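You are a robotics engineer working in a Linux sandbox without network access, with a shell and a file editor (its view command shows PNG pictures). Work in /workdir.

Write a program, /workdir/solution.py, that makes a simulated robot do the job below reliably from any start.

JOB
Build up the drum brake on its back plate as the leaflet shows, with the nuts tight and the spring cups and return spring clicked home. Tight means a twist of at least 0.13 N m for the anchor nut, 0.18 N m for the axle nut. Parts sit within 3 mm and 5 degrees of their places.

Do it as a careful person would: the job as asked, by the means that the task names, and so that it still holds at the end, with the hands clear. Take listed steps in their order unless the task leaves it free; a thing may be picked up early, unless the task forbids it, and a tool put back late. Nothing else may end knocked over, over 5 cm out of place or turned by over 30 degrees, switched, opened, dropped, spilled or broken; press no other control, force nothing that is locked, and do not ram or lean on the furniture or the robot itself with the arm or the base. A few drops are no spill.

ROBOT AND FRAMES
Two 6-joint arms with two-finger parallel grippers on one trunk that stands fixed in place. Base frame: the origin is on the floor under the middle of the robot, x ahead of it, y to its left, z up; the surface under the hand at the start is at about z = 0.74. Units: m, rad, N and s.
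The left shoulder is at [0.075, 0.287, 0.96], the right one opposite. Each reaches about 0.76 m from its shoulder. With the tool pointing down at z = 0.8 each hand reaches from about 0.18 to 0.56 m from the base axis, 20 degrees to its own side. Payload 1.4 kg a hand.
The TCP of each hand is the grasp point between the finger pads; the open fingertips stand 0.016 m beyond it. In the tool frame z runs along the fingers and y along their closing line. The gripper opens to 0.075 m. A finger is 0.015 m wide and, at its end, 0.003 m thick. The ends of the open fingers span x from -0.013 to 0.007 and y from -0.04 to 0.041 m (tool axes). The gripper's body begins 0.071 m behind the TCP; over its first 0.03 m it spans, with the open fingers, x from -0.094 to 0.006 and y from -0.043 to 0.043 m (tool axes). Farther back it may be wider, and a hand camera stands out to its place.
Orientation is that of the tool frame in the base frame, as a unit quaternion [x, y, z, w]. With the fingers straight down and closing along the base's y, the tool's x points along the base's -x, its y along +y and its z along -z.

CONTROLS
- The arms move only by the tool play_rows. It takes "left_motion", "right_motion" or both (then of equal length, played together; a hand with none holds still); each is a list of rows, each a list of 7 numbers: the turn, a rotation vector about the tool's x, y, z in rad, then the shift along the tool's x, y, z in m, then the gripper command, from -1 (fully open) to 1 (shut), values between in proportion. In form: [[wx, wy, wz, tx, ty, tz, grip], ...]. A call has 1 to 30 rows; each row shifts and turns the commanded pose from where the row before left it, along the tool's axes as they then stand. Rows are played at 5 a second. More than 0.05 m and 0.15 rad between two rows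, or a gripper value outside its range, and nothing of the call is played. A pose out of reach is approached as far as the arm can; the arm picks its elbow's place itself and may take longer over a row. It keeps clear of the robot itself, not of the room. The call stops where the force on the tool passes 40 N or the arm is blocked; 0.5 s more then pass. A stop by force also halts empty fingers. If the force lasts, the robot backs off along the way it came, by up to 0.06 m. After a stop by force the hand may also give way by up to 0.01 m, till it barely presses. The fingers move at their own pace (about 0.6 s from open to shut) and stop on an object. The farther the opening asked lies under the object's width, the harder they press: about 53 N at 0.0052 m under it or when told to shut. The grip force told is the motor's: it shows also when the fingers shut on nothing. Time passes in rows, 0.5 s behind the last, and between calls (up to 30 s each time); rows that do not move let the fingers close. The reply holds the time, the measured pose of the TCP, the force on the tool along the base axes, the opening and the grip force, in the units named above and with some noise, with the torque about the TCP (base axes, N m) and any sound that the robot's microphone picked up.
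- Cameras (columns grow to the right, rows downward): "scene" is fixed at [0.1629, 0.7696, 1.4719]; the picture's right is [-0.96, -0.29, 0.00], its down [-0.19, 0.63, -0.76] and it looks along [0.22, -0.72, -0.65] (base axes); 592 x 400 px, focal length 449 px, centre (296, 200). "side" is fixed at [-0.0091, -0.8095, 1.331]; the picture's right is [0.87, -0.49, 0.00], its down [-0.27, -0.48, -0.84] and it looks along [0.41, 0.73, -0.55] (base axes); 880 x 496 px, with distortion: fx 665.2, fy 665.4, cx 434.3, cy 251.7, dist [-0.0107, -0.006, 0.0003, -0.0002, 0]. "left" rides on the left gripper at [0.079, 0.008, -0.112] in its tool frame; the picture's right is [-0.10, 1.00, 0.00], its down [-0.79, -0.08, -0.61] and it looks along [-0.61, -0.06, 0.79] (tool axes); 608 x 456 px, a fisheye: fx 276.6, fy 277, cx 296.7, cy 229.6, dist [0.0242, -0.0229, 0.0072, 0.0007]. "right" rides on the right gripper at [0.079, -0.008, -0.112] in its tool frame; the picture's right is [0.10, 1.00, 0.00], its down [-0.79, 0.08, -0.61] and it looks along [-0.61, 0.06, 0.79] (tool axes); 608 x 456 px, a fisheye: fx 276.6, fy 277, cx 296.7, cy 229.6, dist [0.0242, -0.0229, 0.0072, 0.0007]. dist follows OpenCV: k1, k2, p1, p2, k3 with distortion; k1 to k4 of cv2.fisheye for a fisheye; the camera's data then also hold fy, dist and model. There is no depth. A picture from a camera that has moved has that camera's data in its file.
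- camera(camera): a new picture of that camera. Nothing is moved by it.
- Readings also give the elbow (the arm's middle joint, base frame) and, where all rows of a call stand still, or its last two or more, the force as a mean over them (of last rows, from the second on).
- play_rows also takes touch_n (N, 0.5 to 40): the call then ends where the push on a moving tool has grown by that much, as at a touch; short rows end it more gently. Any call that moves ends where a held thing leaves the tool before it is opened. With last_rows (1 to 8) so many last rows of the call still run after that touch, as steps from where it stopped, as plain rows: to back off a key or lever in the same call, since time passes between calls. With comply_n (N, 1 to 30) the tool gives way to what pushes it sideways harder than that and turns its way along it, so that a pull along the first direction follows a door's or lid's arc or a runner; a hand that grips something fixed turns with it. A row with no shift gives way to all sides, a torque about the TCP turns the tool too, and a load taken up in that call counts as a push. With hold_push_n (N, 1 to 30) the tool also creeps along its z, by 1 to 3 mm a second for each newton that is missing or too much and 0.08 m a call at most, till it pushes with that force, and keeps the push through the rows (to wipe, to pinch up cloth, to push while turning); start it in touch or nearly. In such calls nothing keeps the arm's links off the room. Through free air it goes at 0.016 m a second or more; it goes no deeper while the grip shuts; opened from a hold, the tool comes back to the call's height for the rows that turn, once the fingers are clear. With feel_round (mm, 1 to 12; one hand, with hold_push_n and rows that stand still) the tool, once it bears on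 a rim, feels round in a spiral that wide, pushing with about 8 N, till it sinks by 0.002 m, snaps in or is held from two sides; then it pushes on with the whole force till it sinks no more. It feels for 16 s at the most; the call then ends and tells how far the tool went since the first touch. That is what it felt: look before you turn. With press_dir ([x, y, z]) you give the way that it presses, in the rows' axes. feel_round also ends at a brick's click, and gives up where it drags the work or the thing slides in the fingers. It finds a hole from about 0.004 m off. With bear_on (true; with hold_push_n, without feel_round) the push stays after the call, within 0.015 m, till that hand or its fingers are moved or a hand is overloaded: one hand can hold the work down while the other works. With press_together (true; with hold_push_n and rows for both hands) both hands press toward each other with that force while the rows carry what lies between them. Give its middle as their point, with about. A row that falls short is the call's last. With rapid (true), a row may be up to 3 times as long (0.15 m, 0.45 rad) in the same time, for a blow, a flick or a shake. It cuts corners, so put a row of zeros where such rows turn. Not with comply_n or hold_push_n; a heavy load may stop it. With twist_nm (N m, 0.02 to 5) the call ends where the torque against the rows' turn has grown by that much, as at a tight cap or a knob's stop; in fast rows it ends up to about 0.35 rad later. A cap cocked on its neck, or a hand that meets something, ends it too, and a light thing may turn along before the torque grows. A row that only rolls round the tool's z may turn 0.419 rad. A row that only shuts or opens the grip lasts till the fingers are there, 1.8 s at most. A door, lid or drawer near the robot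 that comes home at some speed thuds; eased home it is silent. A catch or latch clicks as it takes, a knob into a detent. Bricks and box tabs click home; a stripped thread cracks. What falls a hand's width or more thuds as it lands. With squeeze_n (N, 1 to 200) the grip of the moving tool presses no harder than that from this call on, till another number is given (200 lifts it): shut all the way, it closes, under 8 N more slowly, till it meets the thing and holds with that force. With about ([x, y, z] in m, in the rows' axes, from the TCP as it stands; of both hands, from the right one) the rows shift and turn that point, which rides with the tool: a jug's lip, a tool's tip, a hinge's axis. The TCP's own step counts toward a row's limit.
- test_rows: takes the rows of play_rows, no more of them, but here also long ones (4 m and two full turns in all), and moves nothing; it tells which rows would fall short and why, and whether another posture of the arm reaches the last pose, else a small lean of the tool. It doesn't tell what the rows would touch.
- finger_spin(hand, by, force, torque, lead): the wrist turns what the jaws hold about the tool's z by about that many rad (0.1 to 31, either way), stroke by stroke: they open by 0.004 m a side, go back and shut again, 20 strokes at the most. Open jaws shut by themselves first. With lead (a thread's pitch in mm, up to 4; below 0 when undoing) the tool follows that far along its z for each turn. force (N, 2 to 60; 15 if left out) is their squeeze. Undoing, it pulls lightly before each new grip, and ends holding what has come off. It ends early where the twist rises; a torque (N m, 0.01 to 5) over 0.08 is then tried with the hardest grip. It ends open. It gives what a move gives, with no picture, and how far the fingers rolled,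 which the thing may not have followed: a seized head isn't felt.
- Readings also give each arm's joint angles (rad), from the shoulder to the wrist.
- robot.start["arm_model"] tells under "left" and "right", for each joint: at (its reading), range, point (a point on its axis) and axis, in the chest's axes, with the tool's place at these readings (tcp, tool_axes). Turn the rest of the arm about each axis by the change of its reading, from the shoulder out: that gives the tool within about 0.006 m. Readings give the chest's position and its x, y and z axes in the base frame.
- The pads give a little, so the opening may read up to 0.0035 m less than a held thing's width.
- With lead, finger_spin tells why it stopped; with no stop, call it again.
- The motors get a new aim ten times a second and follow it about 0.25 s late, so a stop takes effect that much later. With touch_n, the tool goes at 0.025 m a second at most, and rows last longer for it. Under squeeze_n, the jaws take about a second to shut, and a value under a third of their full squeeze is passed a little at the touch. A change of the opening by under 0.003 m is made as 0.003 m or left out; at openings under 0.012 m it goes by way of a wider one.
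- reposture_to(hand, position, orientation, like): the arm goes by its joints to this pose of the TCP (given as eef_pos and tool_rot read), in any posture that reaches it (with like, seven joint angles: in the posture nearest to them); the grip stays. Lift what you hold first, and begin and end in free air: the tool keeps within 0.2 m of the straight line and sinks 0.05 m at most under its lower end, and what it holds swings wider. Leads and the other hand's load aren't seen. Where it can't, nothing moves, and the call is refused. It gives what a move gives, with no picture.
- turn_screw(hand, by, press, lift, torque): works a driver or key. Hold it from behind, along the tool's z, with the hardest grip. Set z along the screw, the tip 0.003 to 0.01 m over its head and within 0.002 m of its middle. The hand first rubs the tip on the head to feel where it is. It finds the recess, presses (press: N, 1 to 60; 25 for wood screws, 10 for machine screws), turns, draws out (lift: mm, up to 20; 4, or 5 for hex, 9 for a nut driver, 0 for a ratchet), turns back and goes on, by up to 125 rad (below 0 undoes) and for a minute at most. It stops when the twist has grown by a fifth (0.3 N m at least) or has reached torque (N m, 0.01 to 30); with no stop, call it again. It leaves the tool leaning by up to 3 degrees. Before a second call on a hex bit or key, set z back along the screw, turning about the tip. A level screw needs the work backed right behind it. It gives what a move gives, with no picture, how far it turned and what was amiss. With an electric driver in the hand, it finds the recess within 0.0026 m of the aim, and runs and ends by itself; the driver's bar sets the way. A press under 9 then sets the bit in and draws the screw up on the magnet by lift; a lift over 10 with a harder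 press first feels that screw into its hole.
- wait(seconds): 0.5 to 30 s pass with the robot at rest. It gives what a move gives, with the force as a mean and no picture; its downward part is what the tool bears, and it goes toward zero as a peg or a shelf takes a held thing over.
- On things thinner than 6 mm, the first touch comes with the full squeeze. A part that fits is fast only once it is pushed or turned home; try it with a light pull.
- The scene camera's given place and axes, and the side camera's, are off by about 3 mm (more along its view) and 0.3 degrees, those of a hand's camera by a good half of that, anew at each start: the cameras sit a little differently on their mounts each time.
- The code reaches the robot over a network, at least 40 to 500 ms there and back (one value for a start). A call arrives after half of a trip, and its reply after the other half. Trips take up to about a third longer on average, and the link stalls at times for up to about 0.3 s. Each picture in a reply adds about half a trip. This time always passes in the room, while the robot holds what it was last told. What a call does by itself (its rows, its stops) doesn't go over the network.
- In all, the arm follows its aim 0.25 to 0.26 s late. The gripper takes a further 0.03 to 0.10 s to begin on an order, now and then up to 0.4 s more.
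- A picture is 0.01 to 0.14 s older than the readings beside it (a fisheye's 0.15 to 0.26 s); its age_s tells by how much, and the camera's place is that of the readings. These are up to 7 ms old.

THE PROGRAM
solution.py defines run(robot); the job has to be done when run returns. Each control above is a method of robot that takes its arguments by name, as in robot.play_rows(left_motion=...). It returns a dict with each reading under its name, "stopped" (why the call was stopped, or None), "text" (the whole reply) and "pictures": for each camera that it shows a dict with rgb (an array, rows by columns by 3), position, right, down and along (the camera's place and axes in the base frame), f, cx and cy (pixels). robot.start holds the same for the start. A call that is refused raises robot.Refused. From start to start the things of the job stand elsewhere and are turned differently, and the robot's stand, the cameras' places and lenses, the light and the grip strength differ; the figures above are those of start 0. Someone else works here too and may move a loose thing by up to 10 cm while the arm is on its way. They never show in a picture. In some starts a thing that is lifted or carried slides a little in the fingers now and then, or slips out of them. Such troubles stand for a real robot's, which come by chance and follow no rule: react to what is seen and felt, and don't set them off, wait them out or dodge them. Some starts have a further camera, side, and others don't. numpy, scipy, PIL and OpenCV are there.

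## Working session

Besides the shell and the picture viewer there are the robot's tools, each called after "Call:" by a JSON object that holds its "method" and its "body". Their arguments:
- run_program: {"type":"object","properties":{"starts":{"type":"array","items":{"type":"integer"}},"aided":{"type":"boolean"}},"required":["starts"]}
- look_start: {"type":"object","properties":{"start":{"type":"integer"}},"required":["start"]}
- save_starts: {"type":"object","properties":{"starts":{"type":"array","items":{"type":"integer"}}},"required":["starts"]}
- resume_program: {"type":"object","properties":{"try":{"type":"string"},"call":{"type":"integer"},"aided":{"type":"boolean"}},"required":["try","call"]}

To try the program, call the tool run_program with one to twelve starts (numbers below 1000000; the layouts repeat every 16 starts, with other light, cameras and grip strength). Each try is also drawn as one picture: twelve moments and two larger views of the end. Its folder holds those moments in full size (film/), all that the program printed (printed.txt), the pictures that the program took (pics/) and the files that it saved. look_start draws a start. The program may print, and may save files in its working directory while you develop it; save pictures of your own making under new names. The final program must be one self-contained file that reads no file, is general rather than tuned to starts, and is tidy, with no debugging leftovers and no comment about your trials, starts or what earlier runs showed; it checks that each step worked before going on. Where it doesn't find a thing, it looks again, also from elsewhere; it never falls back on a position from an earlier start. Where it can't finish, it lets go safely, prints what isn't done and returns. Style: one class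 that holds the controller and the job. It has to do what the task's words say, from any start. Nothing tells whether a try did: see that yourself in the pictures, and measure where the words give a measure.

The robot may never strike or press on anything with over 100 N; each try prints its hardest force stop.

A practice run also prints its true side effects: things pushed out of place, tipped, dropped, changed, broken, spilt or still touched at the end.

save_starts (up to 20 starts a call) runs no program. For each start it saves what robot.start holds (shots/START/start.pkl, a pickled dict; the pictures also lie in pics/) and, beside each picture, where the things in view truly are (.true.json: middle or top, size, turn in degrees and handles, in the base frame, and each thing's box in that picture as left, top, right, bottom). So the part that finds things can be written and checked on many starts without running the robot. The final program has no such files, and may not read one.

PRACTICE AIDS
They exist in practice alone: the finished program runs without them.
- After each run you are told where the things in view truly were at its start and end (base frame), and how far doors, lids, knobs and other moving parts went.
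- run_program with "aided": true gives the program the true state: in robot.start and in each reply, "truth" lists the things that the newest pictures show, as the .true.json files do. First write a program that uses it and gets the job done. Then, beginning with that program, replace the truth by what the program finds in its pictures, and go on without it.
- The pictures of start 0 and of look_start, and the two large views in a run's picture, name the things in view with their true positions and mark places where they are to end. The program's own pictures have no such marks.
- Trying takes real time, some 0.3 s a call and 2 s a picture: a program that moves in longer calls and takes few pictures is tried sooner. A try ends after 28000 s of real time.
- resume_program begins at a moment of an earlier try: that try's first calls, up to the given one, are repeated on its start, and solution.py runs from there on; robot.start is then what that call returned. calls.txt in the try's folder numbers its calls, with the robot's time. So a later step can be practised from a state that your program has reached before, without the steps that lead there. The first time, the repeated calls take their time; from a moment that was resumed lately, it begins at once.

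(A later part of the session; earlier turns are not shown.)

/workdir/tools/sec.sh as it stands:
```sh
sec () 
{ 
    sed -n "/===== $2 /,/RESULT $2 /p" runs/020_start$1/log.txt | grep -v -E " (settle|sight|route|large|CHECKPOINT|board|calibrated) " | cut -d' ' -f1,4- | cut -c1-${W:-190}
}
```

Call:
{"method": "run_program", "body": {"starts": [82,83,84,87,88,89,90,91,92,93,94,95], "aided": true}}

```text
start 82: the program ran to its end; ended at 3964 s after 1366 calls; force stops 0; side effects: none; picture: runs/021_start82/film.png
truly, at the start (base frame, m): anchor bush middle [0.443, 0.123, 0.75], turned 165.0 degrees; left trailer brakeshoe middle [0.514, 0.313, 0.769], turned -90.0 degrees; cam roller middle [0.562, 0.219, 0.759], turned 7.0 degrees; blue steady spring middle [0.48, 0.175, 0.759], turned -90.0 degrees; anchor bush middle [0.558, -0.161, 0.749], turned 2.0 degrees; right trailer brakeshoe middle [0.509, -0.364, 0.769], turned -89.0 degrees; cam roller middle [0.295, -0.127, 0.747], turned 82.0 degrees; blue steady spring middle [0.471, -0.227, 0.759], turned -89.0 degrees; flanged cam bush middle [0.503, 0.403, 0.75], turned -118.0 degrees; brake camshaft middle [0.363, 0.096, 0.749], turned 91.0 degrees; anchor link middle [0.372, 0.193, 0.762], turned -90.0 degrees; alloy hub middle [0.298, -0.358, 0.778], turned -142.0 degrees; black axle washer middle [0.336, -0.245, 0.762], turned -89.0 degrees; spring cup middle [0.297, 0.237, 0.756], turned 133.0 degrees; anchor nut middle [0.424, 0.435, 0.745], turned 58.0 degrees; spring cup middle [0.384, -0.224, 0.756], turned 151.0 degrees
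truly, at the end (base frame, m): anchor bush middle [0.374, -0.001, 0.8], turned -158.0 degrees; left trailer brakeshoe middle [0.454, 0.037, 0.807], turned -90.0 degrees; cam roller middle [0.537, -0.001, 0.816], turned -98.0 degrees; blue steady spring middle [0.453, 0.063, 0.816], turned 123.0 degrees; right trailer brakeshoe middle [0.454, -0.085, 0.807], turned -90.0 degrees; cam roller middle [0.537, -0.046, 0.816], turned -111.0 degrees; blue steady spring middle [0.455, -0.112, 0.816], turned -91.0 degrees; flanged cam bush middle [0.537, -0.024, 0.788], turned -112.0 degrees; brake camshaft middle [0.536, -0.024, 0.8], turned 90.0 degrees; anchor link middle [0.375, -0.025, 0.812], turned -90.0 degrees; alloy hub middle [0.455, -0.024, 0.842], turned -98.0 degrees; black axle washer middle [0.455, -0.026, 0.87], turned 36.0 degrees; spring cup middle [0.455, -0.113, 0.828], turned 131.0 degrees; anchor nut middle [0.375, -0.049, 0.819], turned -4.0 degrees; spring cup middle [0.455, 0.063, 0.828], turned -179.0 degrees; anchor nut middle [0.375, -0.001, 0.819], turned -56.0 degrees

start 83: the program ran to its end; ended at 3501 s after 1159 calls; force stops 0; side effects: none; picture: runs/021_start83/film.png
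truly, at the start (base frame, m): anchor bush middle [0.266, 0.177, 0.75], turned -144.0 degrees; left trailer brakeshoe middle [0.529, 0.269, 0.77], turned -40.0 degrees; cam roller middle [0.401, 0.21, 0.759], turned -104.0 degrees; blue steady spring middle [0.48, 0.125, 0.759], turned -90.0 degrees; anchor bush middle [0.517, -0.248, 0.762], turned -102.0 degrees; right trailer brakeshoe middle [0.503, -0.415, 0.769], turned -92.0 degrees; cam roller middle [0.586, -0.332, 0.759], turned -105.0 degrees; blue steady spring middle [0.474, -0.276, 0.759], turned -92.0 degrees; flanged cam bush middle [0.28, 0.07, 0.75], turned -28.0 degrees; brake camshaft middle [0.384, 0.354, 0.765], turned 26.0 degrees; anchor link middle [0.372, 0.143, 0.762], turned -90.0 degrees; alloy hub middle [0.334, -0.41, 0.778], turned -92.0 degrees; black axle washer middle [0.338, -0.286, 0.762], turned -92.0 degrees; spring cup middle [0.577, 0.119, 0.756], turned -174.0 degrees; anchor nut middle [0.429, 0.07, 0.748], turned -179.0 degrees; spring cup middle [0.294, -0.144, 0.744], turned 41.0 degrees
truly, at the end (base frame, m): anchor bush middle [0.375, -0.051, 0.8], turned 142.0 degrees; left trailer brakeshoe middle [0.455, -0.014, 0.807], turned -90.0 degrees; cam roller middle [0.536, -0.097, 0.816], turned -73.0 degrees; blue steady spring middle [0.455, 0.012, 0.816], turned -106.0 degrees; anchor bush middle [0.375, -0.099, 0.8], turned -21.0 degrees; right trailer brakeshoe middle [0.454, -0.136, 0.807], turned -90.0 degrees; cam roller middle [0.537, -0.053, 0.816], turned -16.0 degrees; blue steady spring middle [0.453, -0.162, 0.816], turned -48.0 degrees; flanged cam bush middle [0.537, -0.074, 0.788], turned -53.0 degrees; brake camshaft middle [0.537, -0.074, 0.8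], turned -90.0 degrees; anchor link middle [0.374, -0.074, 0.812], turned -91.0 degrees; alloy hub middle [0.455, -0.075, 0.842], turned -52.0 degrees; black axle washer middle [0.455, -0.075, 0.87], turned -63.0 degrees; spring cup middle [0.455, 0.013, 0.828], turned 172.0 degrees; anchor nut middle [0.375, -0.099, 0.819], turned 154.0 degrees; spring cup middle [0.455, -0.163, 0.828], turned -5.0 degrees

start 84: the program ran to its end; ended at 4278 s after 1493 calls; force stops 1, the hardest at 40 N; side effects: none; picture: runs/021_start84/film.png
truly, at the start (base frame, m): anchor bush middle [0.415, 0.129, 0.75], turned -57.0 degrees; left trailer brakeshoe middle [0.664, 0.263, 0.769], turned -90.0 degrees; cam roller middle [0.675, 0.132, 0.759], turned -53.0 degrees; blue steady spring middle [0.63, 0.125, 0.759], turned -90.0 degrees; anchor bush middle [0.45, -0.264, 0.762], turned -2.0 degrees; right trailer brakeshoe middle [0.665, -0.413, 0.769], turned -90.0 degrees; cam roller middle [0.56, -0.274, 0.759], turned 68.0 degrees; blue steady spring middle [0.63, -0.275, 0.759], turned -90.0 degrees; flanged cam bush middle [0.537, 0.369, 0.75], turned -179.0 degrees; brake camshaft middle [0.424, 0.211, 0.765], turned 180.0 degrees; anchor link middle [0.522, 0.143, 0.762], turned -90.0 degrees; alloy hub middle [0.462, -0.431, 0.778], turned -136.0 degrees; black axle washer middle [0.495, -0.29, 0.762], turned -90.0 degrees; spring cup middle [0.726, 0.154, 0.756], turned 157.0 degrees; anchor nut middle [0.415, 0.252, 0.745], turned -91.0 degrees; spring cup middle [0.449, -0.16, 0.744], turned -22.0 degrees
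truly, at the end (base frame, m): anchor bush middle [0.525, -0.05, 0.8], turned -81.0 degrees; left trailer brakeshoe middle [0.604, -0.014, 0.807], turned -91.0 degrees; cam roller middle [0.717, -0.051, 0.797], turned 146.0 degrees; blue steady spring middle [0.61, 0.123, 0.759], turned -91.0 degrees; anchor bush middle [0.524, -0.099, 0.8], turned 8.0 degrees; right trailer brakeshoe middle [0.603, -0.136, 0.807], turned -90.0 degrees; cam roller middle [0.687, -0.053, 0.816], turned -141.0 degrees; blue steady spring middle [0.63, -0.275, 0.759], turned -90.0 degrees; flanged cam bush middle [0.687, -0.075, 0.788], turned 157.0 degrees; brake camshaft middle [0.687, -0.075, 0.8], turned 113.0 degrees; anchor link middle [0.524, -0.075, 0.812], turned -90.0 degrees; alloy hub middle [0.462, -0.431, 0.778], turned -136.0 degrees; black axle washer middle [0.495, -0.29, 0.762], turned -90.0 degrees; spring cup middle [0.706, 0.149, 0.756], turned 155.0 degrees; anchor nut middle [0.525, -0.099, 0.819], turned -158.0 degrees; spring cup middle [0.449, -0.16, 0.744], turned -22.0 degrees
failed 7 roller
failed 9 anchor nut
too long

start 87: the program ran to its end; ended at 4118 s after 1452 calls; force stops 1, the hardest at 40 N; side effects: none; picture: runs/021_start87/film.png
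truly, at the start (base frame, m): anchor bush middle [0.605, 0.342, 0.75], turned -107.0 degrees; left trailer brakeshoe middle [0.586, 0.227, 0.77], turned 91.0 degrees; cam roller middle [0.625, 0.127, 0.759], turned -171.0 degrees; blue steady spring middle [0.53, 0.125, 0.759], turned -90.0 degrees; anchor bush middle [0.617, -0.25, 0.762], turned -178.0 degrees; right trailer brakeshoe middle [0.565, -0.413, 0.769], turned -90.0 degrees; cam roller middle [0.329, -0.27, 0.752], turned 127.0 degrees; blue steady spring middle [0.53, -0.275, 0.759], turned -90.0 degrees; flanged cam bush middle [0.413, 0.248, 0.762], turned -19.0 degrees; brake camshaft middle [0.343, -0.045, 0.765], turned -75.0 degrees; anchor link middle [0.422, 0.143, 0.762], turned -90.0 degrees; alloy hub middle [0.395, -0.415, 0.778], turned -90.0 degrees; black axle washer middle [0.395, -0.29, 0.762], turned -90.0 degrees; spring cup middle [0.324, 0.208, 0.744], turned 158.0 degrees; anchor nut middle [0.497, 0.4, 0.745], turned 180.0 degrees; spring cup middle [0.4, -0.223, 0.744], turned 82.0 degrees
truly, at the end (base frame, m): anchor bush middle [0.426, -0.096, 0.8], turned 124.0 degrees; left trailer brakeshoe middle [0.51, -0.015, 0.807], turned -93.0 degrees; cam roller middle [0.591, -0.059, 0.816], turned -174.0 degrees; blue steady spring middle [0.512, 0.011, 0.816], turned -137.0 degrees; anchor bush middle [0.428, -0.048, 0.8], turned -147.0 degrees; right trailer brakeshoe middle [0.503, -0.137, 0.807], turned -93.0 degrees; cam roller middle [0.587, -0.103, 0.816], turned 26.0 degrees; blue steady spring middle [0.502, -0.164, 0.816], turned -48.0 degrees; flanged cam bush middle [0.589, -0.08, 0.788], turned -55.0 degrees; brake camshaft middle [0.59, -0.08, 0.8], turned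 86.0 degrees; anchor link middle [0.427, -0.072, 0.812], turned -94.0 degrees; alloy hub middle [0.507, -0.076, 0.842], turned -48.0 degrees; black axle washer middle [0.507, -0.077, 0.87], turned 27.0 degrees; spring cup middle [0.512, 0.012, 0.828], turned 139.0 degrees; anchor nut middle [0.426, -0.096, 0.819], turned 83.0 degrees; spring cup middle [0.446, -0.185, 0.744], turned 73.0 degrees
failed 9 anchor nut
failed 14 cup

start 88: the program ran to its end; ended at 4281 s after 1477 calls; force stops 0; side effects: none; picture: runs/021_start88/film.png
truly, at the start (base frame, m): anchor bush middle [0.594, 0.188, 0.762], turned 91.0 degrees; left trailer brakeshoe middle [0.564, 0.263, 0.769], turned -90.0 degrees; cam roller middle [0.439, 0.341, 0.747], turned -39.0 degrees; blue steady spring middle [0.53, 0.125, 0.759], turned -90.0 degrees; anchor bush middle [0.372, -0.211, 0.749], turned -2.0 degrees; right trailer brakeshoe middle [0.542, -0.412, 0.769], turned -91.0 degrees; cam roller middle [0.521, -0.215, 0.75], turned 178.0 degrees; blue steady spring middle [0.51, -0.274, 0.759], turned -91.0 degrees; flanged cam bush middle [0.404, 0.259, 0.762], turned -80.0 degrees; brake camshaft middle [0.58, 0.12, 0.777], turned 174.0 degrees; anchor link middle [0.422, 0.143, 0.762], turned -90.0 degrees; alloy hub middle [0.373, -0.412, 0.778], turned -91.0 degrees; black axle washer middle [0.375, -0.287, 0.762], turned -91.0 degrees; spring cup middle [0.347, -0.065, 0.744], turned 16.0 degrees; anchor nut middle [0.578, 0.38, 0.745], turned -89.0 degrees; spring cup middle [0.397, -0.335, 0.756], turned 54.0 degrees
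truly, at the end (base frame, m): anchor bush middle [0.425, -0.051, 0.8], turned -23.0 degrees; left trailer brakeshoe middle [0.504, -0.014, 0.807], turned -90.0 degrees; cam roller middle [0.587, -0.052, 0.816], turned -57.0 degrees; blue steady spring middle [0.504, -0.163, 0.816], turned -119.0 degrees; anchor bush middle [0.425, -0.099, 0.8], turned 81.0 degrees; right trailer brakeshoe middle [0.505, -0.136, 0.807], turned -90.0 degrees; cam roller middle [0.588, -0.098, 0.816], turned -53.0 degrees; blue steady spring middle [0.505, 0.014, 0.816], turned -90.0 degrees; flanged cam bush middle [0.588, -0.075, 0.788], turned -143.0 degrees; brake camshaft middle [0.588, -0.075, 0.8], turned -90.0 degrees; anchor link middle [0.424, -0.075, 0.812], turned -90.0 degrees; alloy hub middle [0.505, -0.075, 0.842], turned -50.0 degrees; black axle washer middle [0.505, -0.076, 0.87], turned 29.0 degrees; spring cup middle [0.505, -0.163, 0.828], turned 31.0 degrees; anchor nut middle [0.425, -0.051, 0.819], turned 157.0 degrees; spring cup middle [0.505, 0.013, 0.828], turned 101.0 degrees
too long

start 89: the program ran to its end; ended at 3828 s after 1336 calls; force stops 2, the hardest at 40 N; side effects: none; picture: runs/021_start89/film.png
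truly, at the start (base frame, m): anchor bush middle [0.614, 0.164, 0.749], turned 0.0 degrees; left trailer brakeshoe middle [0.564, 0.363, 0.769], turned -90.0 degrees; cam roller middle [0.559, 0.277, 0.759], turned -83.0 degrees; blue steady spring middle [0.53, 0.225, 0.759], turned -90.0 degrees; anchor bush middle [0.518, -0.11, 0.749], turned 0.0 degrees; right trailer brakeshoe middle [0.564, -0.313, 0.769], turned -90.0 degrees; cam roller middle [0.631, -0.114, 0.75], turned 1.0 degrees; blue steady spring middle [0.53, -0.175, 0.759], turned -90.0 degrees; flanged cam bush middle [0.346, 0.168, 0.75], turned 76.0 degrees; brake camshaft middle [0.578, 0.462, 0.765], turned -147.0 degrees; anchor link middle [0.422, 0.243, 0.762], turned -90.0 degrees; alloy hub middle [0.395, -0.315, 0.778], turned -90.0 degrees; black axle washer middle [0.395, -0.19, 0.762], turned -90.0 degrees; spring cup middle [0.363, 0.333, 0.756], turned 177.0 degrees; anchor nut middle [0.51, 0.462, 0.745], turned 92.0 degrees; spring cup middle [0.312, -0.281, 0.744], turned 172.0 degrees
truly, at the end (base frame, m): anchor bush middle [0.424, 0.001, 0.8], turned -112.0 degrees; left trailer brakeshoe middle [0.505, 0.086, 0.807], turned -90.0 degrees; cam roller middle [0.587, 0.047, 0.816], turned -158.0 degrees; blue steady spring middle [0.505, 0.112, 0.816], turned -117.0 degrees; anchor bush middle [0.425, 0.048, 0.8], turned -172.0 degrees; right trailer brakeshoe middle [0.504, -0.036, 0.807], turned -90.0 degrees; cam roller middle [0.586, 0.003, 0.816], turned 173.0 degrees; blue steady spring middle [0.505, -0.063, 0.816], turned -106.0 degrees; flanged cam bush middle [0.586, 0.025, 0.788], turned 127.0 degrees; brake camshaft middle [0.586, 0.026, 0.8], turned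 -91.0 degrees; anchor link middle [0.424, 0.024, 0.812], turned 90.0 degrees; alloy hub middle [0.504, 0.025, 0.842], turned -61.0 degrees; black axle washer middle [0.504, 0.025, 0.87], turned -24.0 degrees; spring cup middle [0.505, -0.063, 0.828], turned 130.0 degrees; anchor nut middle [0.425, 0.049, 0.819], turned 22.0 degrees; spring cup middle [0.505, 0.113, 0.828], turned -127.0 degrees

start 90: the program ran to its end; ended at 1306 s after 489 calls; force stops 0; side effects: none; picture: runs/021_start90/film.png
truly, at the start (base frame, m): anchor bush middle [0.406, -0.029, 0.75], turned 171.0 degrees; left trailer brakeshoe middle [0.601, 0.261, 0.769], turned -90.0 degrees; cam roller middle [0.626, 0.345, 0.747], turned -113.0 degrees; blue steady spring middle [0.565, 0.123, 0.759], turned -90.0 degrees; anchor bush middle [0.603, -0.327, 0.762], turned 99.0 degrees; right trailer brakeshoe middle [0.611, -0.407, 0.769], turned -89.0 degrees; cam roller middle [0.516, -0.268, 0.759], turned 39.0 degrees; blue steady spring middle [0.575, -0.269, 0.759], turned -89.0 degrees; flanged cam bush middle [0.436, 0.273, 0.762], turned -127.0 degrees; brake camshaft middle [0.674, 0.116, 0.777], turned -167.0 degrees; anchor link middle [0.457, 0.142, 0.762], turned -90.0 degrees; alloy hub middle [0.442, -0.41, 0.778], turned -89.0 degrees; black axle washer middle [0.441, -0.285, 0.762], turned -89.0 degrees; spring cup middle [0.444, 0.382, 0.744], turned 74.0 degrees; anchor nut middle [0.372, -0.018, 0.745], turned -6.0 degrees; spring cup middle [0.381, -0.093, 0.744], turned 112.0 degrees
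truly, at the end (base frame, m): anchor bush middle [0.475, -0.051, 0.8], turned 111.0 degrees; left trailer brakeshoe middle [0.554, -0.015, 0.807], turned -91.0 degrees; cam roller middle [0.626, 0.345, 0.747], turned -113.0 degrees; blue steady spring middle [0.565, 0.123, 0.759], turned -90.0 degrees; anchor bush middle [0.475, -0.099, 0.8], turned 127.0 degrees; right trailer brakeshoe middle [0.554, -0.135, 0.807], turned -89.0 degrees; cam roller middle [0.636, -0.056, 0.816], turned 70.0 degrees; blue steady spring middle [0.576, -0.269, 0.759], turned -89.0 degrees; flanged cam bush middle [0.637, -0.075, 0.788], turned -153.0 degrees; brake camshaft middle [0.674, 0.116, 0.777], turned -167.0 degrees; anchor link middle [0.457, 0.142, 0.762], turned -90.0 degrees; alloy hub middle [0.442, -0.41, 0.778], turned -89.0 degrees; black axle washer middle [0.441, -0.285, 0.762], turned -89.0 degrees; spring cup middle [0.444, 0.382, 0.744], turned 74.0 degrees; anchor nut middle [0.372, -0.018, 0.745], turned -6.0 degrees; spring cup middle [0.381, -0.093, 0.744], turned 112.0 degrees
failed 5 camshaft
rt in self.mounted if part.kind == "camshaft"), []
                      ~~~~^^^^^^^^^^^^^^^^^^^^^^^^^^^^^^^^^^^^^^^^^^^^^^^^^^^^^^^^^^
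StopIteration

start 91: the program ran to its end; ended at 3315 s after 1140 calls; force stops 1, the hardest at 40 N; side effects: none; picture: runs/021_start91/film.png
truly, at the start (base frame, m): anchor bush middle [0.355, 0.203, 0.75], turned 155.0 degrees; left trailer brakeshoe middle [0.556, 0.433, 0.769], turned -88.0 degrees; cam roller middle [0.591, 0.228, 0.747], turned -49.0 degrees; blue steady spring middle [0.526, 0.294, 0.759], turned -88.0 degrees; anchor bush middle [0.466, -0.157, 0.762], turned 143.0 degrees; right trailer brakeshoe middle [0.554, -0.263, 0.769], turned -92.0 degrees; cam roller middle [0.379, -0.086, 0.759], turned 44.0 degrees; blue steady spring middle [0.525, -0.124, 0.759], turned -92.0 degrees; flanged cam bush middle [0.398, 0.533, 0.75], turned -16.0 degrees; brake camshaft middle [0.558, 0.39, 0.777], turned -88.0 degrees; anchor link middle [0.418, 0.308, 0.762], turned -88.0 degrees; alloy hub middle [0.348, -0.243, 0.778], turned 175.0 degrees; black axle washer middle [0.389, -0.134, 0.762], turned -92.0 degrees; spring cup middle [0.354, 0.134, 0.744], turned 85.0 degrees; anchor nut middle [0.388, 0.391, 0.757], turned 48.0 degrees; spring cup middle [0.428, -0.3, 0.756], turned -46.0 degrees
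truly, at the end (base frame, m): anchor bush middle [0.425, 0.099, 0.8], turned 97.0 degrees; left trailer brakeshoe middle [0.504, 0.136, 0.807], turned -89.0 degrees; cam roller middle [0.587, 0.054, 0.816], turned -108.0 degrees; blue steady spring middle [0.505, 0.162, 0.816], turned -132.0 degrees; anchor bush middle [0.424, 0.051, 0.8], turned -97.0 degrees; right trailer brakeshoe middle [0.505, 0.015, 0.807], turned -90.0 degrees; cam roller middle [0.587, 0.099, 0.816], turned 13.0 degrees; blue steady spring middle [0.507, -0.011, 0.816], turned -108.0 degrees; flanged cam bush middle [0.587, 0.076, 0.788], turned 97.0 degrees; brake camshaft middle [0.587, 0.076, 0.8], turned -90.0 degrees; anchor link middle [0.425, 0.075, 0.812], turned -90.0 degrees; alloy hub middle [0.504, 0.075, 0.842], turned -155.0 degrees; black axle washer middle [0.504, 0.075, 0.87], turned -19.0 degrees; spring cup middle [0.505, 0.163, 0.828], turned 132.0 degrees; anchor nut middle [0.425, 0.099, 0.819], turned -7.0 degrees; spring cup middle [0.505, -0.013, 0.828], turned -1.0 degrees

start 92: the program ran to its end; ended at 4357 s after 1413 calls; force stops 1, the hardest at 40 N; side effects: none; picture: runs/021_start92/film.png
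truly, at the start (base frame, m): anchor bush middle [0.612, 0.184, 0.762], turned 90.0 degrees; left trailer brakeshoe middle [0.514, 0.263, 0.769], turned -90.0 degrees; cam roller middle [0.581, 0.074, 0.75], turned 179.0 degrees; blue steady spring middle [0.48, 0.125, 0.759], turned -90.0 degrees; anchor bush middle [0.558, -0.34, 0.762], turned 120.0 degrees; right trailer brakeshoe middle [0.506, -0.418, 0.769], turned -90.0 degrees; cam roller middle [0.572, -0.247, 0.759], turned 12.0 degrees; blue steady spring middle [0.473, -0.279, 0.759], turned -90.0 degrees; flanged cam bush middle [0.348, 0.362, 0.756], turned 6.0 degrees; brake camshaft middle [0.515, 0.22, 0.777], turned -90.0 degrees; anchor link middle [0.372, 0.143, 0.762], turned -90.0 degrees; alloy hub middle [0.34, -0.437, 0.778], turned -78.0 degrees; black axle washer middle [0.338, -0.294, 0.762], turned -90.0 degrees; spring cup middle [0.265, 0.258, 0.744], turned 31.0 degrees; anchor nut middle [0.496, 0.057, 0.745], turned 39.0 degrees; spring cup middle [0.518, -0.336, 0.756], turned 117.0 degrees
truly, at the end (base frame, m): anchor bush middle [0.375, -0.099, 0.8], turned 71.0 degrees; left trailer brakeshoe middle [0.454, -0.013, 0.807], turned -89.0 degrees; cam roller middle [0.537, -0.096, 0.816], turned 10.0 degrees; blue steady spring middle [0.452, 0.015, 0.816], turned -120.0 degrees; anchor bush middle [0.375, -0.051, 0.8], turned 139.0 degrees; right trailer brakeshoe middle [0.455, -0.136, 0.807], turned -90.0 degrees; cam roller middle [0.537, -0.051, 0.816], turned 100.0 degrees; blue steady spring middle [0.455, -0.163, 0.816], turned -46.0 degrees; flanged cam bush middle [0.537, -0.075, 0.788], turned -41.0 degrees; brake camshaft middle [0.536, -0.075, 0.8], turned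 -89.0 degrees; anchor link middle [0.375, -0.075, 0.812], turned -92.0 degrees; alloy hub middle [0.455, -0.075, 0.842], turned -20.0 degrees; black axle washer middle [0.455, -0.075, 0.87], turned 32.0 degrees; spring cup middle [0.455, 0.013, 0.828], turned 106.0 degrees; anchor nut middle [0.375, -0.051, 0.819], turned -135.0 degrees; spring cup middle [0.455, -0.163, 0.828], turned 161.0 degrees
failed 9 anchor nut
too long

start 93: the program ran to its end; ended at 4163 s after 1409 calls; force stops 0; side effects: none; picture: runs/021_start93/film.png
truly, at the start (base frame, m): anchor bush middle [0.474, 0.373, 0.762], turned 146.0 degrees; left trailer brakeshoe middle [0.614, 0.313, 0.769], turned -90.0 degrees; cam roller middle [0.744, 0.299, 0.747], turned 73.0 degrees; blue steady spring middle [0.58, 0.175, 0.759], turned -90.0 degrees; anchor bush middle [0.369, -0.175, 0.75], turned 96.0 degrees; right trailer brakeshoe middle [0.615, -0.363, 0.769], turned -90.0 degrees; cam roller middle [0.664, -0.255, 0.759], turned 180.0 degrees; blue steady spring middle [0.58, -0.225, 0.759], turned -90.0 degrees; flanged cam bush middle [0.414, 0.085, 0.75], turned -1.0 degrees; brake camshaft middle [0.482, 0.282, 0.777], turned -116.0 degrees; anchor link middle [0.472, 0.193, 0.762], turned -90.0 degrees; alloy hub middle [0.407, -0.385, 0.778], turned -53.0 degrees; black axle washer middle [0.445, -0.24, 0.762], turned -90.0 degrees; spring cup middle [0.619, 0.228, 0.756], turned -105.0 degrees; anchor nut middle [0.407, 0.447, 0.745], turned -132.0 degrees; spring cup middle [0.384, -0.023, 0.744], turned -14.0 degrees
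truly, at the end (base frame, m): anchor bush middle [0.475, -0.049, 0.8], turned 36.0 degrees; left trailer brakeshoe middle [0.555, 0.036, 0.807], turned -90.0 degrees; cam roller middle [0.744, 0.299, 0.747], turned 73.0 degrees; blue steady spring middle [0.555, 0.062, 0.816], turned -89.0 degrees; anchor bush middle [0.474, 0.0, 0.8], turned 111.0 degrees; right trailer brakeshoe middle [0.555, -0.086, 0.807], turned -90.0 degrees; cam roller middle [0.637, -0.003, 0.816], turned 100.0 degrees; blue steady spring middle [0.554, -0.113, 0.816], turned -102.0 degrees; flanged cam bush middle [0.637, -0.025, 0.788], turned 82.0 degrees; brake camshaft middle [0.637, -0.026, 0.8], turned 90.0 degrees; anchor link middle [0.475, -0.025, 0.812], turned -92.0 degrees; alloy hub middle [0.555, -0.025, 0.842], turned -7.0 degrees; black axle washer middle [0.554, -0.026, 0.87], turned -29.0 degrees; spring cup middle [0.555, 0.063, 0.828], turned -119.0 degrees; anchor nut middle [0.475, -0.049, 0.819], turned 169.0 degrees; spring cup middle [0.555, -0.113, 0.828], turned -43.0 degrees
failed 7 roller

start 94: the program ran to its end; ended at 4707 s after 1488 calls; force stops 0; side effects: none; picture: runs/021_start94/film.png
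truly, at the start (base frame, m): anchor bush middle [0.489, 0.346, 0.749], turned -180.0 degrees; left trailer brakeshoe middle [0.614, 0.263, 0.769], turned -90.0 degrees; cam roller middle [0.662, 0.17, 0.759], turned 86.0 degrees; blue steady spring middle [0.58, 0.125, 0.759], turned -90.0 degrees; anchor bush middle [0.41, -0.256, 0.762], turned -145.0 degrees; right trailer brakeshoe middle [0.595, -0.426, 0.769], turned -90.0 degrees; cam roller middle [0.484, -0.258, 0.759], turned 108.0 degrees; blue steady spring middle [0.56, -0.288, 0.759], turned -90.0 degrees; flanged cam bush middle [0.611, 0.368, 0.75], turned 161.0 degrees; brake camshaft middle [0.478, 0.387, 0.765], turned 117.0 degrees; anchor link middle [0.472, 0.143, 0.762], turned -90.0 degrees; alloy hub middle [0.425, -0.429, 0.778], turned -90.0 degrees; black axle washer middle [0.425, -0.304, 0.762], turned -90.0 degrees; spring cup middle [0.403, 0.193, 0.756], turned 156.0 degrees; anchor nut middle [0.751, 0.287, 0.745], turned 18.0 degrees; spring cup middle [0.394, -0.151, 0.744], turned -121.0 degrees
truly, at the end (base frame, m): anchor bush middle [0.475, -0.099, 0.8], turned 7.0 degrees; left trailer brakeshoe middle [0.555, -0.013, 0.807], turned -89.0 degrees; cam roller middle [0.637, -0.099, 0.816], turned 133.0 degrees; blue steady spring middle [0.554, 0.013, 0.816], turned -119.0 degrees; anchor bush middle [0.475, -0.052, 0.8], turned -67.0 degrees; right trailer brakeshoe middle [0.554, -0.136, 0.807], turned -91.0 degrees; cam roller middle [0.637, -0.051, 0.816], turned 51.0 degrees; blue steady spring middle [0.554, -0.163, 0.816], turned -88.0 degrees; flanged cam bush middle [0.637, -0.075, 0.788], turned 63.0 degrees; brake camshaft middle [0.637, -0.075, 0.8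], turned 123.0 degrees; anchor link middle [0.474, -0.074, 0.812], turned -90.0 degrees; alloy hub middle [0.425, -0.429, 0.778], turned -90.0 degrees; black axle washer middle [0.425, -0.304, 0.762], turned -90.0 degrees; spring cup middle [0.555, -0.163, 0.828], turned 112.0 degrees; anchor nut middle [0.475, -0.099, 0.819], turned 37.0 degrees; spring cup middle [0.555, 0.013, 0.828], turned -90.0 degrees
too long

start 95: the program ran to its end; ended at 4273 s after 1380 calls; force stops 4, the hardest at 46 N; side effects: none; picture: runs/021_start95/film.png
truly, at the start (base frame, m): anchor bush middle [0.266, 0.094, 0.75], turned -78.0 degrees; left trailer brakeshoe middle [0.514, 0.363, 0.769], turned -90.0 degrees; cam roller middle [0.616, 0.28, 0.759], turned 93.0 degrees; blue steady spring middle [0.48, 0.225, 0.759], turned -90.0 degrees; anchor bush middle [0.393, -0.184, 0.762], turned -13.0 degrees; right trailer brakeshoe middle [0.515, -0.313, 0.769], turned -90.0 degrees; cam roller middle [0.414, -0.138, 0.759], turned 120.0 degrees; blue steady spring middle [0.48, -0.175, 0.759], turned -90.0 degrees; flanged cam bush middle [0.371, 0.308, 0.762], turned -91.0 degrees; brake camshaft middle [0.412, 0.463, 0.765], turned 130.0 degrees; anchor link middle [0.372, 0.243, 0.762], turned -90.0 degrees; alloy hub middle [0.345, -0.315, 0.778], turned -90.0 degrees; black axle washer middle [0.345, -0.19, 0.762], turned -90.0 degrees; spring cup middle [0.322, 0.5, 0.744], turned 3.0 degrees; anchor nut middle [0.53, 0.21, 0.757], turned -11.0 degrees; spring cup middle [0.506, -0.121, 0.744], turned 6.0 degrees
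truly, at the end (base frame, m): anchor bush middle [0.375, 0.049, 0.8], turned -98.0 degrees; left trailer brakeshoe middle [0.455, 0.086, 0.807], turned -90.0 degrees; cam roller middle [0.536, 0.001, 0.816], turned 4.0 degrees; blue steady spring middle [0.456, 0.111, 0.816], turned -109.0 degrees; anchor bush middle [0.375, 0.001, 0.8], turned 36.0 degrees; right trailer brakeshoe middle [0.453, -0.036, 0.807], turned -91.0 degrees; cam roller middle [0.538, 0.048, 0.816], turned 124.0 degrees; blue steady spring middle [0.453, -0.063, 0.816], turned 29.0 degrees; flanged cam bush middle [0.537, 0.025, 0.788], turned -80.0 degrees; brake camshaft middle [0.537, 0.026, 0.8], turned 91.0 degrees; anchor link middle [0.374, 0.026, 0.812], turned 89.0 degrees; alloy hub middle [0.455, 0.026, 0.842], turned -44.0 degrees; black axle washer middle [0.455, 0.026, 0.87], turned -34.0 degrees; spring cup middle [0.455, -0.063, 0.828], turned -101.0 degrees; anchor nut middle [0.375, 0.001, 0.819], turned -86.0 degrees; spring cup middle [0.455, 0.113, 0.828], turned -46.0 degrees
too long
```

```bash
cd /workdir; sed -i 's/020_start/${R:-021}_start/' tools/sec.sh; for s in 82 83 84 87 88 89 90 91 92 93 94 95; do echo -n "$s: "; grep RESULT runs/021_start$s/log.txt | awk '{printf "%s%s:%d ", ($(NF-1)=="True"?"":"X"), $5, $NF}'; tail -1 runs/021_start$s/log.txt | cut -c1-40; done; grep -h "SQUARE" runs/021_start*/log.txt | awk '{print $NF}' | sort | uniq -c
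```

```text
82: 0:107 1:113 2:99 3:107 4:102 5:385 6:197 7:148 8:71 9:369 10:374 11:218 12:96 13:69 14:76 15:614 16:134 17:88 18:458 1366 3964 5871 end 3964 297
83: 0:125 1:102 2:93 3:120 4:105 5:195 6:288 7:117 8:88 9:415 10:457 11:119 12:115 13:89 14:64 15:167 16:131 17:91 18:458 1159 3500 5026 end 3500 230
84: 0:166 1:82 2:193 3:509 4:126 5:208 6:903 X7:334 8:284 X9:461 10:841 1493 4278 5865 end 4278 383
87: 0:106 1:106 2:156 3:173 4:103 5:199 6:105 7:93 8:77 X9:737 10:627 11:99 12:104 13:135 X14:332 15:172 16:133 17:95 18:433 1452 4118 5993 end 4118 338
88: 0:130 1:144 2:210 3:122 4:238 5:141 6:124 7:658 8:96 9:417 10:579 11:164 12:317 13:104 14:70 15:372 16:144 17:89 1477 4281 6293 end 4281 565
89: 0:140 1:167 2:96 3:116 4:108 5:112 6:108 7:320 8:108 9:710 10:414 11:176 12:124 13:81 14:105 15:172 16:128 17:73 18:448 1336 3828 6040 end 3828 248
90: 0:136 1:80 2:107 3:198 4:120 X5:421 Xand:0 489 1306 2096 end 1306 251
91: 0:116 1:95 2:190 3:107 4:105 5:104 6:218 7:156 8:76 9:378 10:398 11:107 12:91 13:95 14:65 15:179 16:128 17:98 18:462 1140 3315 4952 end 3315 227
92: 0:174 1:103 2:195 3:113 4:124 5:285 6:114 7:384 8:88 X9:842 10:401 11:117 12:98 13:82 14:79 15:278 16:143 17:93 18:477 1413 4356 6212 end 4356 267
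93: 0:119 1:101 2:246 3:123 4:106 5:342 6:401 X7:349 8:77 9:504 10:403 11:94 12:106 13:65 14:80 15:125 16:158 17:84 18:554 1409 4163 5952 end 4163 321
94: 0:114 1:223 2:129 3:487 4:104 5:190 6:301 7:443 8:96 9:416 10:514 11:106 12:110 13:94 14:84 15:1141 1488 4707 6644 end 4707 314
95: 0:147 1:81 2:141 3:102 4:195 5:128 6:230 7:293 8:83 9:439 10:432 11:123 12:109 13:88 14:115 15:638 16:139 17:111 18:546 1380 4273 6370 end 4273 264
      4 False
     37 True
      1 s.dump()
```

```bash
cd /workdir; . tools/sec.sh; for a in "84 9" "87 9" "92 9"; do echo "#### $a"; W=150 sec $a | grep -v -E " (stroke|located|offset|stock|held) " | awk '/ proof /{p=p" "$3; next} {if(p)print "   proofs"p; p=""; print}' | cut -c1-170 | head -75; done
```

```text
#### 84 9
1052 ===== 9 anchor nut
1052 plan anchor nut ('right', 0.52, 25) False
1058 resight anchor nut 0.752 [0.6927 0.5683 -0.3673]
1063 shut right 16.8 16 54.7
1077 touched [-5.86 -5.16 -2.22] [0.8678 0.4969 -0]
1078 swept [1.86 0.26 -3.59]
1079 lowered [2.30 -0.91 8.08] 7
1084 wiggled [2.01 -0.58 7.88] 1.89 [0.4312 -0.4004 -0.3612] [-0.7168 0.5968 0.2212] [-0.2269 0.7719 0.2736] [0.5126 -0.9683 -0.1336]
1084 PUT True
1088 check anchor nut [0.102 -0.0113 0.1947 0.5316 0.1526] [-0.63 -1.46 6.67] [0.0455 0.0585 -0.3342]
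1088   TRUE anchor bush [-1.04 0.08 -20.05] 1 -82
1088   TRUE anchor link [-1.04 -23.92 -5.05] 6 -91
1088 swing right 25 -31.9 120 0.83
1090 nut [0.4032 0.2734 0.3043] [0.1847 -0.0108 -0.2447] 9 -1.23
1090   TRUE anchor bush [-1.04 0.08 -29.05] 1 -82
1090   TRUE anchor link [-1.04 -23.92 -14.05] 6 -91
1109 nut [0.4897 0.1326 0.1253] [-0.50 -0.95 -1.18] 7.5 -0.517
1109   TRUE anchor bush [-1.04 0.08 -27.55] 1 -82
1109   TRUE anchor link [-2.04 -24.92 -12.55] 6 -89
1129 nut [0.0941 0.0845 0.1021] [-0.0137 0.0279 -0.0351] 6 -20.7
1129   TRUE anchor bush [-1.04 0.08 -26.05] 1 -82
1129   TRUE anchor link [-1.04 -23.92 -10.05] 4 -91
1143 ran down False 5.5
1144 swing right 40 -31.9 120 0.935
1146 nut [0.3504 0.0914 0.0664] [0.20 0.02 -1.16] 5.5 0.25
1146   TRUE anchor bush [-1.04 0.08 -25.55] 1 -82
1146   TRUE anchor link [-1.04 -24.92 -9.55] 3 -91
1149 stopped stopped in row 4 (right hand): the torque grew by the amount asked; the commanded pose is now the measured one
   proofs -1.29
1152 ran down True 5.46
1153 swing left 47.5 -97 120 1.03
1160 nut [0.3259 0.2305 0.1734] [0.0504 -0.1175 -0.2222] 5.46 2.96
1160   TRUE anchor bush [-1.04 0.08 -25.51] 1 -82
1160   TRUE anchor link [-2.04 -24.92 -9.51] 3 -89
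1182 ran down False 4.47
1183 swing right 52.5 -31.9 120 1.07
1189 nut [0.1914 0.1698 0.1907] [0.2004 -0.0031 -0.3295] 4.47 -2.03
1189   TRUE anchor bush [-1.04 0.08 -24.51] 1 -82
1189   TRUE anchor link [-1.04 -23.92 -8.51] 1 -90
1199 stopped stopped in row 7 (right hand): the torque grew by the amount asked; the commanded pose is now the measured one
   proofs -0.527
1202 ran down True 3.84
1203 RESULT 9 anchor nut False 461
#### 87 9
435 ===== 9 anchor nut
440 inspected anchor nut [0.5355 -0.3706 0.7582] 1.21e-06 0.607 anchor nut/0:0.61 cup/180:0.37 cup/180:0.37
440 plan anchor nut ('right', 0.49, 10) False
442 resight anchor nut 0.745 [-0.4618 -0.7299 0.1971]
445 shut right 16.8 15.8 53
454 touched [-4.71 -3.60 -1.36] [0.8668 0.4986 -0]
455 swept [2.50 0.03 -3.36]
456 lowered [2.31 -0.20 8.52] 7
461 wiggled [1.97 -0.20 8.63] 1.98 [0.8283 -0.0383 0.0849] [-1.02 -0.72 0.06] [-0.41 1.23 0.05] [0.5978 -0.4695 -0.1882]
461 PUT True
465 check anchor nut [0.083 0.1359 0.1842 0.5452 0.5331] [0.20 -0.87 8.49] [0.024 0.0332 -0.0208]
465   TRUE anchor bush [-2.20 0.12 -20.19] 0 -142
465   TRUE anchor link [-2.20 -23.88 -8.19] 0 -90
465 swing right 10 -55.8 180 0.595
469 nut [0.3431 0.2197 0.2249] [-0.02 0.0125 -0.4225] 9 -0.119
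469   TRUE anchor bush [-2.20 0.12 -29.19] 0 -142
469   TRUE anchor link [-2.20 -23.88 -17.19] 0 -90
481 nut [0.4713 0.3405 0.0506] [0.14 -0.08 2.07] 7.64 0.539
481   TRUE anchor bush [-2.20 0.12 -27.83] 0 -142
481   TRUE anchor link [-2.20 -23.88 -15.83] 0 -90
494 nut [0.1889 0.1033 0.0799] [0.1896 0.1485 -0.7287] 6.14 -0.12
494   TRUE anchor bush [-2.20 0.12 -26.33] 0 -142
494   TRUE anchor link [-2.20 -23.88 -14.33] 0 -90
507 nut [0.181 0.1032 0.0898] [-0.0072 0.0382 -0.7153] 4.64 0.704
507   TRUE anchor bush [-2.20 0.12 -24.83] 0 -142
507   TRUE anchor link [-2.20 -23.88 -12.83] 0 -90
520 nut [0.2292 0.1393 0.1206] [0.0448 0.056 -0.2168] 3.14 2.49
520   TRUE anchor bush [-2.20 0.12 -23.33] 0 -142
520   TRUE anchor link [-2.20 -23.88 -11.33] 0 -90
533 nut [0.1566 0.0629 0.0524] [-0.1237 -0.0381 -0.3828] 1.63 2.15
533   TRUE anchor bush [-2.20 0.12 -21.82] 0 -142
533   TRUE anchor link [-2.20 -22.88 -9.82] 0 -91
549 nut [0.1659 0.0806 0.0406] [-0.1746 -0.0911 -0.516] 0.121 0.373
549   TRUE anchor bush [-2.20 0.12 -20.31] 0 -143
549   TRUE anchor link [-1.20 -22.88 -8.31] 0 -91
554 ran down False 0.125
555 NOT SEATED
559 inspected anchor nut [0.427 -0.0505 0.8164] 0 0.361 anchor nut/0:0.34 cup/180:0.25 cup/180:0.25
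559 plan anchor nut ('right', 1.7, 0) False
562 resight anchor nut 0.36 [-1.64 1.23 0.25]
567 shut right 16.8 15.8 52.7
570 stopped stopped in row 11 (right hand): the arm was blocked; the commanded pose is now the measured one
580 stopped stopped in row 6 (right hand): the arm was blocked; the commanded pose is now the measured one
581 touched [3.33 2.40 -13.38] [0.9653 -0.2611 -0]
582 swept [2.25 2.38 -13.23]
583 lowered [1.75 2.25 -1.31] 7
588 wiggled [2.80 2.71 -1.47] 2.27 [1.05 0.36 -0.03] [-1.18 -0.09 0.23] [0.8745 0.6213 -0.1417] [-0.7484 -0.8908 -0.0648]
588 PUT True
592 check anchor nut [0.3185 0.3548 0.3637 0.1366 0.0544] [-0.58 0.47 3.77] [-0.0027 -0.0061 0.6397]
592   TRUE anchor bush [2.80 3.12 -20.19] 0 -146
592   TRUE anchor link [1.80 -20.88 -8.19] 0 -94
592 swing right 10 -55.8 180 0.595
596 nut [-0.0052 -0.0194 -0.0544] [-0.1044 -0.0146 0.84] 9 -0.0389
596   TRUE anchor bush [2.80 3.12 -29.19] 0 -146
596   TRUE anchor link [1.80 -20.88 -17.19] 0 -94
600 ran down False 9
601 swing right 25 -55.8 180 0.645
603 nut [0.0454 0.0134 0.0177] [0.0111 0.0416 0.6573] 9 1.53
603   TRUE anchor bush [2.80 3.12 -29.19] 0 -146
603   TRUE anchor link [1.80 -20.88 -17.19] 0 -94
   proofs 0.545 0.783 0.531 0.592
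617 stopped stopped in row 6 (right hand): the torque grew by the amount asked; the commanded pose is now the measured one
   proofs -2.19
620 ran down True 8.24
621 swing left 15 -104 120 0.81
626 nut [0.0095 -0.0312 -0.0565] [0.0155 -0.0086 0.1215] 8.24 -2.83
626   TRUE anchor bush [2.80 3.12 -28.43] 0 -146
626   TRUE anchor link [1.80 -20.88 -16.43] 0 -94
   proofs 1.74 1.7 1.59 1.5
639 stopped stopped in row 7 (left hand): the torque grew by the amount asked; the commanded pose is now the measured one
   proofs -1.66
642 ran down True 7.74
643 swing right 10 4.2 120 0.845
649 nut [0.0169 -0.0085 -0.0054] [-0.0948 -0.1084 -0.6513] 7.74 0.175
649   TRUE anchor bush [2.80 3.12 -27.93] 0 -146
#### 92 9
563 ===== 9 anchor nut
563 plan anchor nut ('left', 0.6, 5) False
567 resight anchor nut 0.00832 [7.18 1.59 0.44]
570 shut left 16.8 16 59.5
582 touched [-2.53 3.74 1.90] [0.7071 -0.7071 -0]
583 swept [0.68 -0.75 -2.28]
584 lowered [1.41 0.05 9.75] 7
589 wiggled [1.10 0.46 9.72] 2.02 [0.405 -0.6694 -0.1026] [-0.46 1.07 0.32] [0.6394 0.6061 -0.0635] [-0.58 -1.00 -0.15]
589 PUT True
593 check anchor nut [0.4547 0.1243 0.5256 0.5232 0.5132] [1.01 0.78 6.44] [-0.0039 0.0112 0.1177]
593   TRUE anchor bush [-0.83 0.99 -20.48] 0 142
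593   TRUE anchor link [-1.83 -22.01 -8.48] 0 -90
593   TRUE anchor nut [-0.83 0.99 7.52] 180 -75
593 swing left 10 -138 180 0.595
597 nut [0.2883 0.1779 0.1638] [-0.44 0.64 1.10] 9 -0.329
597   TRUE anchor bush [-0.83 0.99 -29.48] 0 142
597   TRUE anchor link [-1.83 -22.01 -17.48] 0 -90
597   TRUE anchor nut [-0.83 0.99 -1.48] 180 -75
610 nut [0.3892 0.2218 0.2801] [-0.28 0.33 1.21] 7.62 -1.29
610   TRUE anchor bush [-0.83 0.99 -28.09] 0 142
610   TRUE anchor link [-1.83 -22.01 -16.09] 0 -90
610   TRUE anchor nut [-0.83 0.99 -1.09] 180 -48
623 nut [0.3849 0.2418 0.2952] [-0.19 0.07 1.62] 6.12 -0.629
623   TRUE anchor bush [-0.83 0.99 -26.60] 0 142
623   TRUE anchor link [-1.83 -22.01 -14.60] 0 -90
623   TRUE anchor nut [-0.8322 0.9885 -0.5997] 180 -48
636 nut [0.3943 0.2447 0.303] [-0.29 0.41 1.15] 4.62 -0.751
636   TRUE anchor bush [-0.83 0.99 -25.10] 0 142
636   TRUE anchor link [-1.83 -22.01 -13.10] 0 -90
636   TRUE anchor nut [-0.83 0.99 -1.10] 180 -48
650 nut [0.3473 0.2278 0.246] [-0.3633 0.4105 0.9807] 3.13 -0.283
650   TRUE anchor bush [-0.83 0.99 -23.61] 0 142
650   TRUE anchor link [-1.83 -22.01 -11.61] 0 -90
650   TRUE anchor nut [-0.8322 0.9885 -0.6052] 180 -48
663 nut [0.3117 0.2164 0.0672] [-0.26 0.23 1.71] 1.63 0.729
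663   TRUE anchor bush [-0.83 0.99 -22.11] 0 142
663   TRUE anchor link [-0.83 -22.01 -10.11] 0 -91
663   TRUE anchor nut [-0.83 0.99 -1.11] 180 -47
679 nut [0.2341 0.1127 0.145] [-0.37 0.41 1.14] 0.128 0.468
679   TRUE anchor bush [-0.83 0.99 -20.60] 0 140
679   TRUE anchor link [-0.83 -23.01 -8.60] 0 -92
679   TRUE anchor nut [-0.8322 0.9885 -0.6043] 180 -47
687 ran down False 0.129
688 NOT SEATED
693 inspected anchor nut [0.3771 -0.0516 0.8166] 0 0.455 anchor nut/0:0.45 cup/180:0.37 cup/180:0.36
693 plan anchor nut ('right', 1.67, 0) False
698 resight anchor nut 0.298 [-1.77 1.04 0.42]
701 shut right 16.8 16 60.5
704 stopped stopped in row 6 (right hand): the force on the tool passed its limit at 40 N (the readings are from after the stop); the commanded pose i
712 stopped stopped in row 9 (right hand): the arm was blocked; the commanded pose is now the measured one
713 touched [3.00 2.02 -13.88] [0.966 0.2587 -0]
714 swept [0.96 1.67 -14.71]
715 lowered [0.58 1.35 -2.77] 7
720 wiggled [1.31 2.06 -2.69] 2.66 [0.8139 0.8197 -0.2919] [-0.69 -1.37 0.40] [-0.07 1.48 -0.18] [-0.058 -0.9352 0.0733]
720 PUT True
724 check anchor nut [0.4868 0.5266 0.4677 0.1896 0.1217] [0.1428 -0.1302 -0.1064] [-0.01 0.01 1.78]
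724   TRUE anchor bush [-0.83 0.99 -20.48] 0 139
724   TRUE anchor link [-0.83 -23.01 -8.48] 0 -92
724   TRUE anchor nut [-0.83 0.99 -1.48] 180 -130
724 swing left 10 -138 180 0.595
729 nut [-0.0141 -0.0563 -0.0624] [0.128 -0.1472 0.2552] 9 1.98
729   TRUE anchor bush [-0.83 0.99 -29.48] 0 139
729   TRUE anchor link [-0.83 -23.01 -17.48] 0 -92
729   TRUE anchor nut [-0.83 0.99 -10.48] 180 -130
733 ran down False 9
734 swing right 10 -51.9 180 0.595
739 nut [0.049 -0.0298 -0.0173] [-0.2063 -0.211 -0.3074] 9 -3.81
739   TRUE anchor bush [-0.83 0.99 -29.48] 0 139
739   TRUE anchor link [-0.83 -23.01 -17.48] 0 -92
739   TRUE anchor nut [-0.83 0.99 -10.48] 180 -130
   proofs 0.912 1.35 1.25 1.28 1.18 1.02 0.892 1.15
762 nut [0.089 0.0722 0.0016] [-0.17 -0.06 -1.80] 7.72 1.66
762   TRUE anchor bush [-0.83 0.99 -28.19] 0 139
762   TRUE anchor link [-0.83 -23.01 -16.19] 0 -92
762   TRUE anchor nut [-0.83 0.99 -9.19] 180 -130
```

```bash
cd /workdir; . tools/sec.sh; awk '$1>=536 && $1<=556' runs/021_start87/log.txt | grep -v TRUE | cut -d' ' -f1,4- | cut -c1-170; echo; awk '$1>=666 && $1<=688' runs/021_start92/log.txt | grep -v TRUE | cut -d' ' -f1,4- | cut -c1-170; echo; sed -n '/^#549 /,/^#555 /p' runs/021_start87/replies.txt | cut -c1-260; grep -E "^(55[0-4]) " runs/021_start87/calls.txt | cut -c1-200 | head
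```

```text
536 settle right [-0.03 -0.12 0.30 -0.11 -0.08 -0.18] [-0.6974 -0.538 -0.3903]
538 stroke 7 182 0.354 16.6 [0.41 -1.67 6.39] [0.05 0.1 0.07] [-1.00 -1.10 0.20]
542 settle right [0.07 0.06 -0.05 -0.18 0.16 0.09] [0.719 0.5718 -0.1755]
546 stroke 2.5 180 0.688 16.6 [0.34 -1.19 7.34] [0.06 -0.02 0.08] [-1.00 -0.20 0.60]
549 sight right 0.343 1164 [-0.6094 0.1378 0.4478] [0.1858 -0.0368 0.1072]
549 located 0.343 [-1.83 -1.77 -0.83]
549 nut [0.1659 0.0806 0.0406] [-0.1746 -0.0911 -0.516] 0.121 0.373
551 settle right [-0.09 0.21 -0.41 0.46 -0.24 -0.11] [-0.1327 0.0083 0.1663]
554 ran down False 0.125
555 NOT SEATED
555 route right 5 3

666 settle left [0.05 -0.69 0.96 -0.45 -0.01 0.09] [-1.41 0.69 1.34]
668 stroke 7 182 0.829 16.7 [1.64 2.02 7.41] [-0.01 -0.09 0.05] [-2.90 3.00 0.30]
672 settle left [0.03 0.08 -0.25 0.06 -0.65 -0.25] [-1.33 -2.24 0.61]
676 stroke 2.5 181 0.954 16.7 [2.85 3.61 6.86] [0.03 -0.19 0.11] [-1.30 1.20 0.50]
679 sight left 0.364 1610 [-1.29 -1.42 -1.10] [0.0871 0.387 -0.5386]
679 located 0.364 [0.21 2.55 0.35]
679 nut [0.2341 0.1127 0.145] [-0.37 0.41 1.14] 0.128 0.468
681 settle left [1.08 0.63 -0.30 3.37 -4.08 -1.07] [-28.37 -4.00 -1.78]
682 settle left [1.09 -0.38 1.30 2.17 -3.71 -0.61] [-27.89 -2.82 -1.01]
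683 settle left [0.97 0.98 -1.10 4.08 -3.49 -1.15] [-26.05 -2.25 -1.33]
684 settle left [0.96 -0.39 1.38 1.82 -3.31 -0.85] [-25.33 -1.87 -1.52]
687 ran down False 0.129
688 NOT SEATED
688 route left 3 3

550 1593.8 s play_rows
551 1596.9 s play_rows
552 1599.4 s play_rows
553 1600.7 s play_rows
554 1601.8 s play_rows
```

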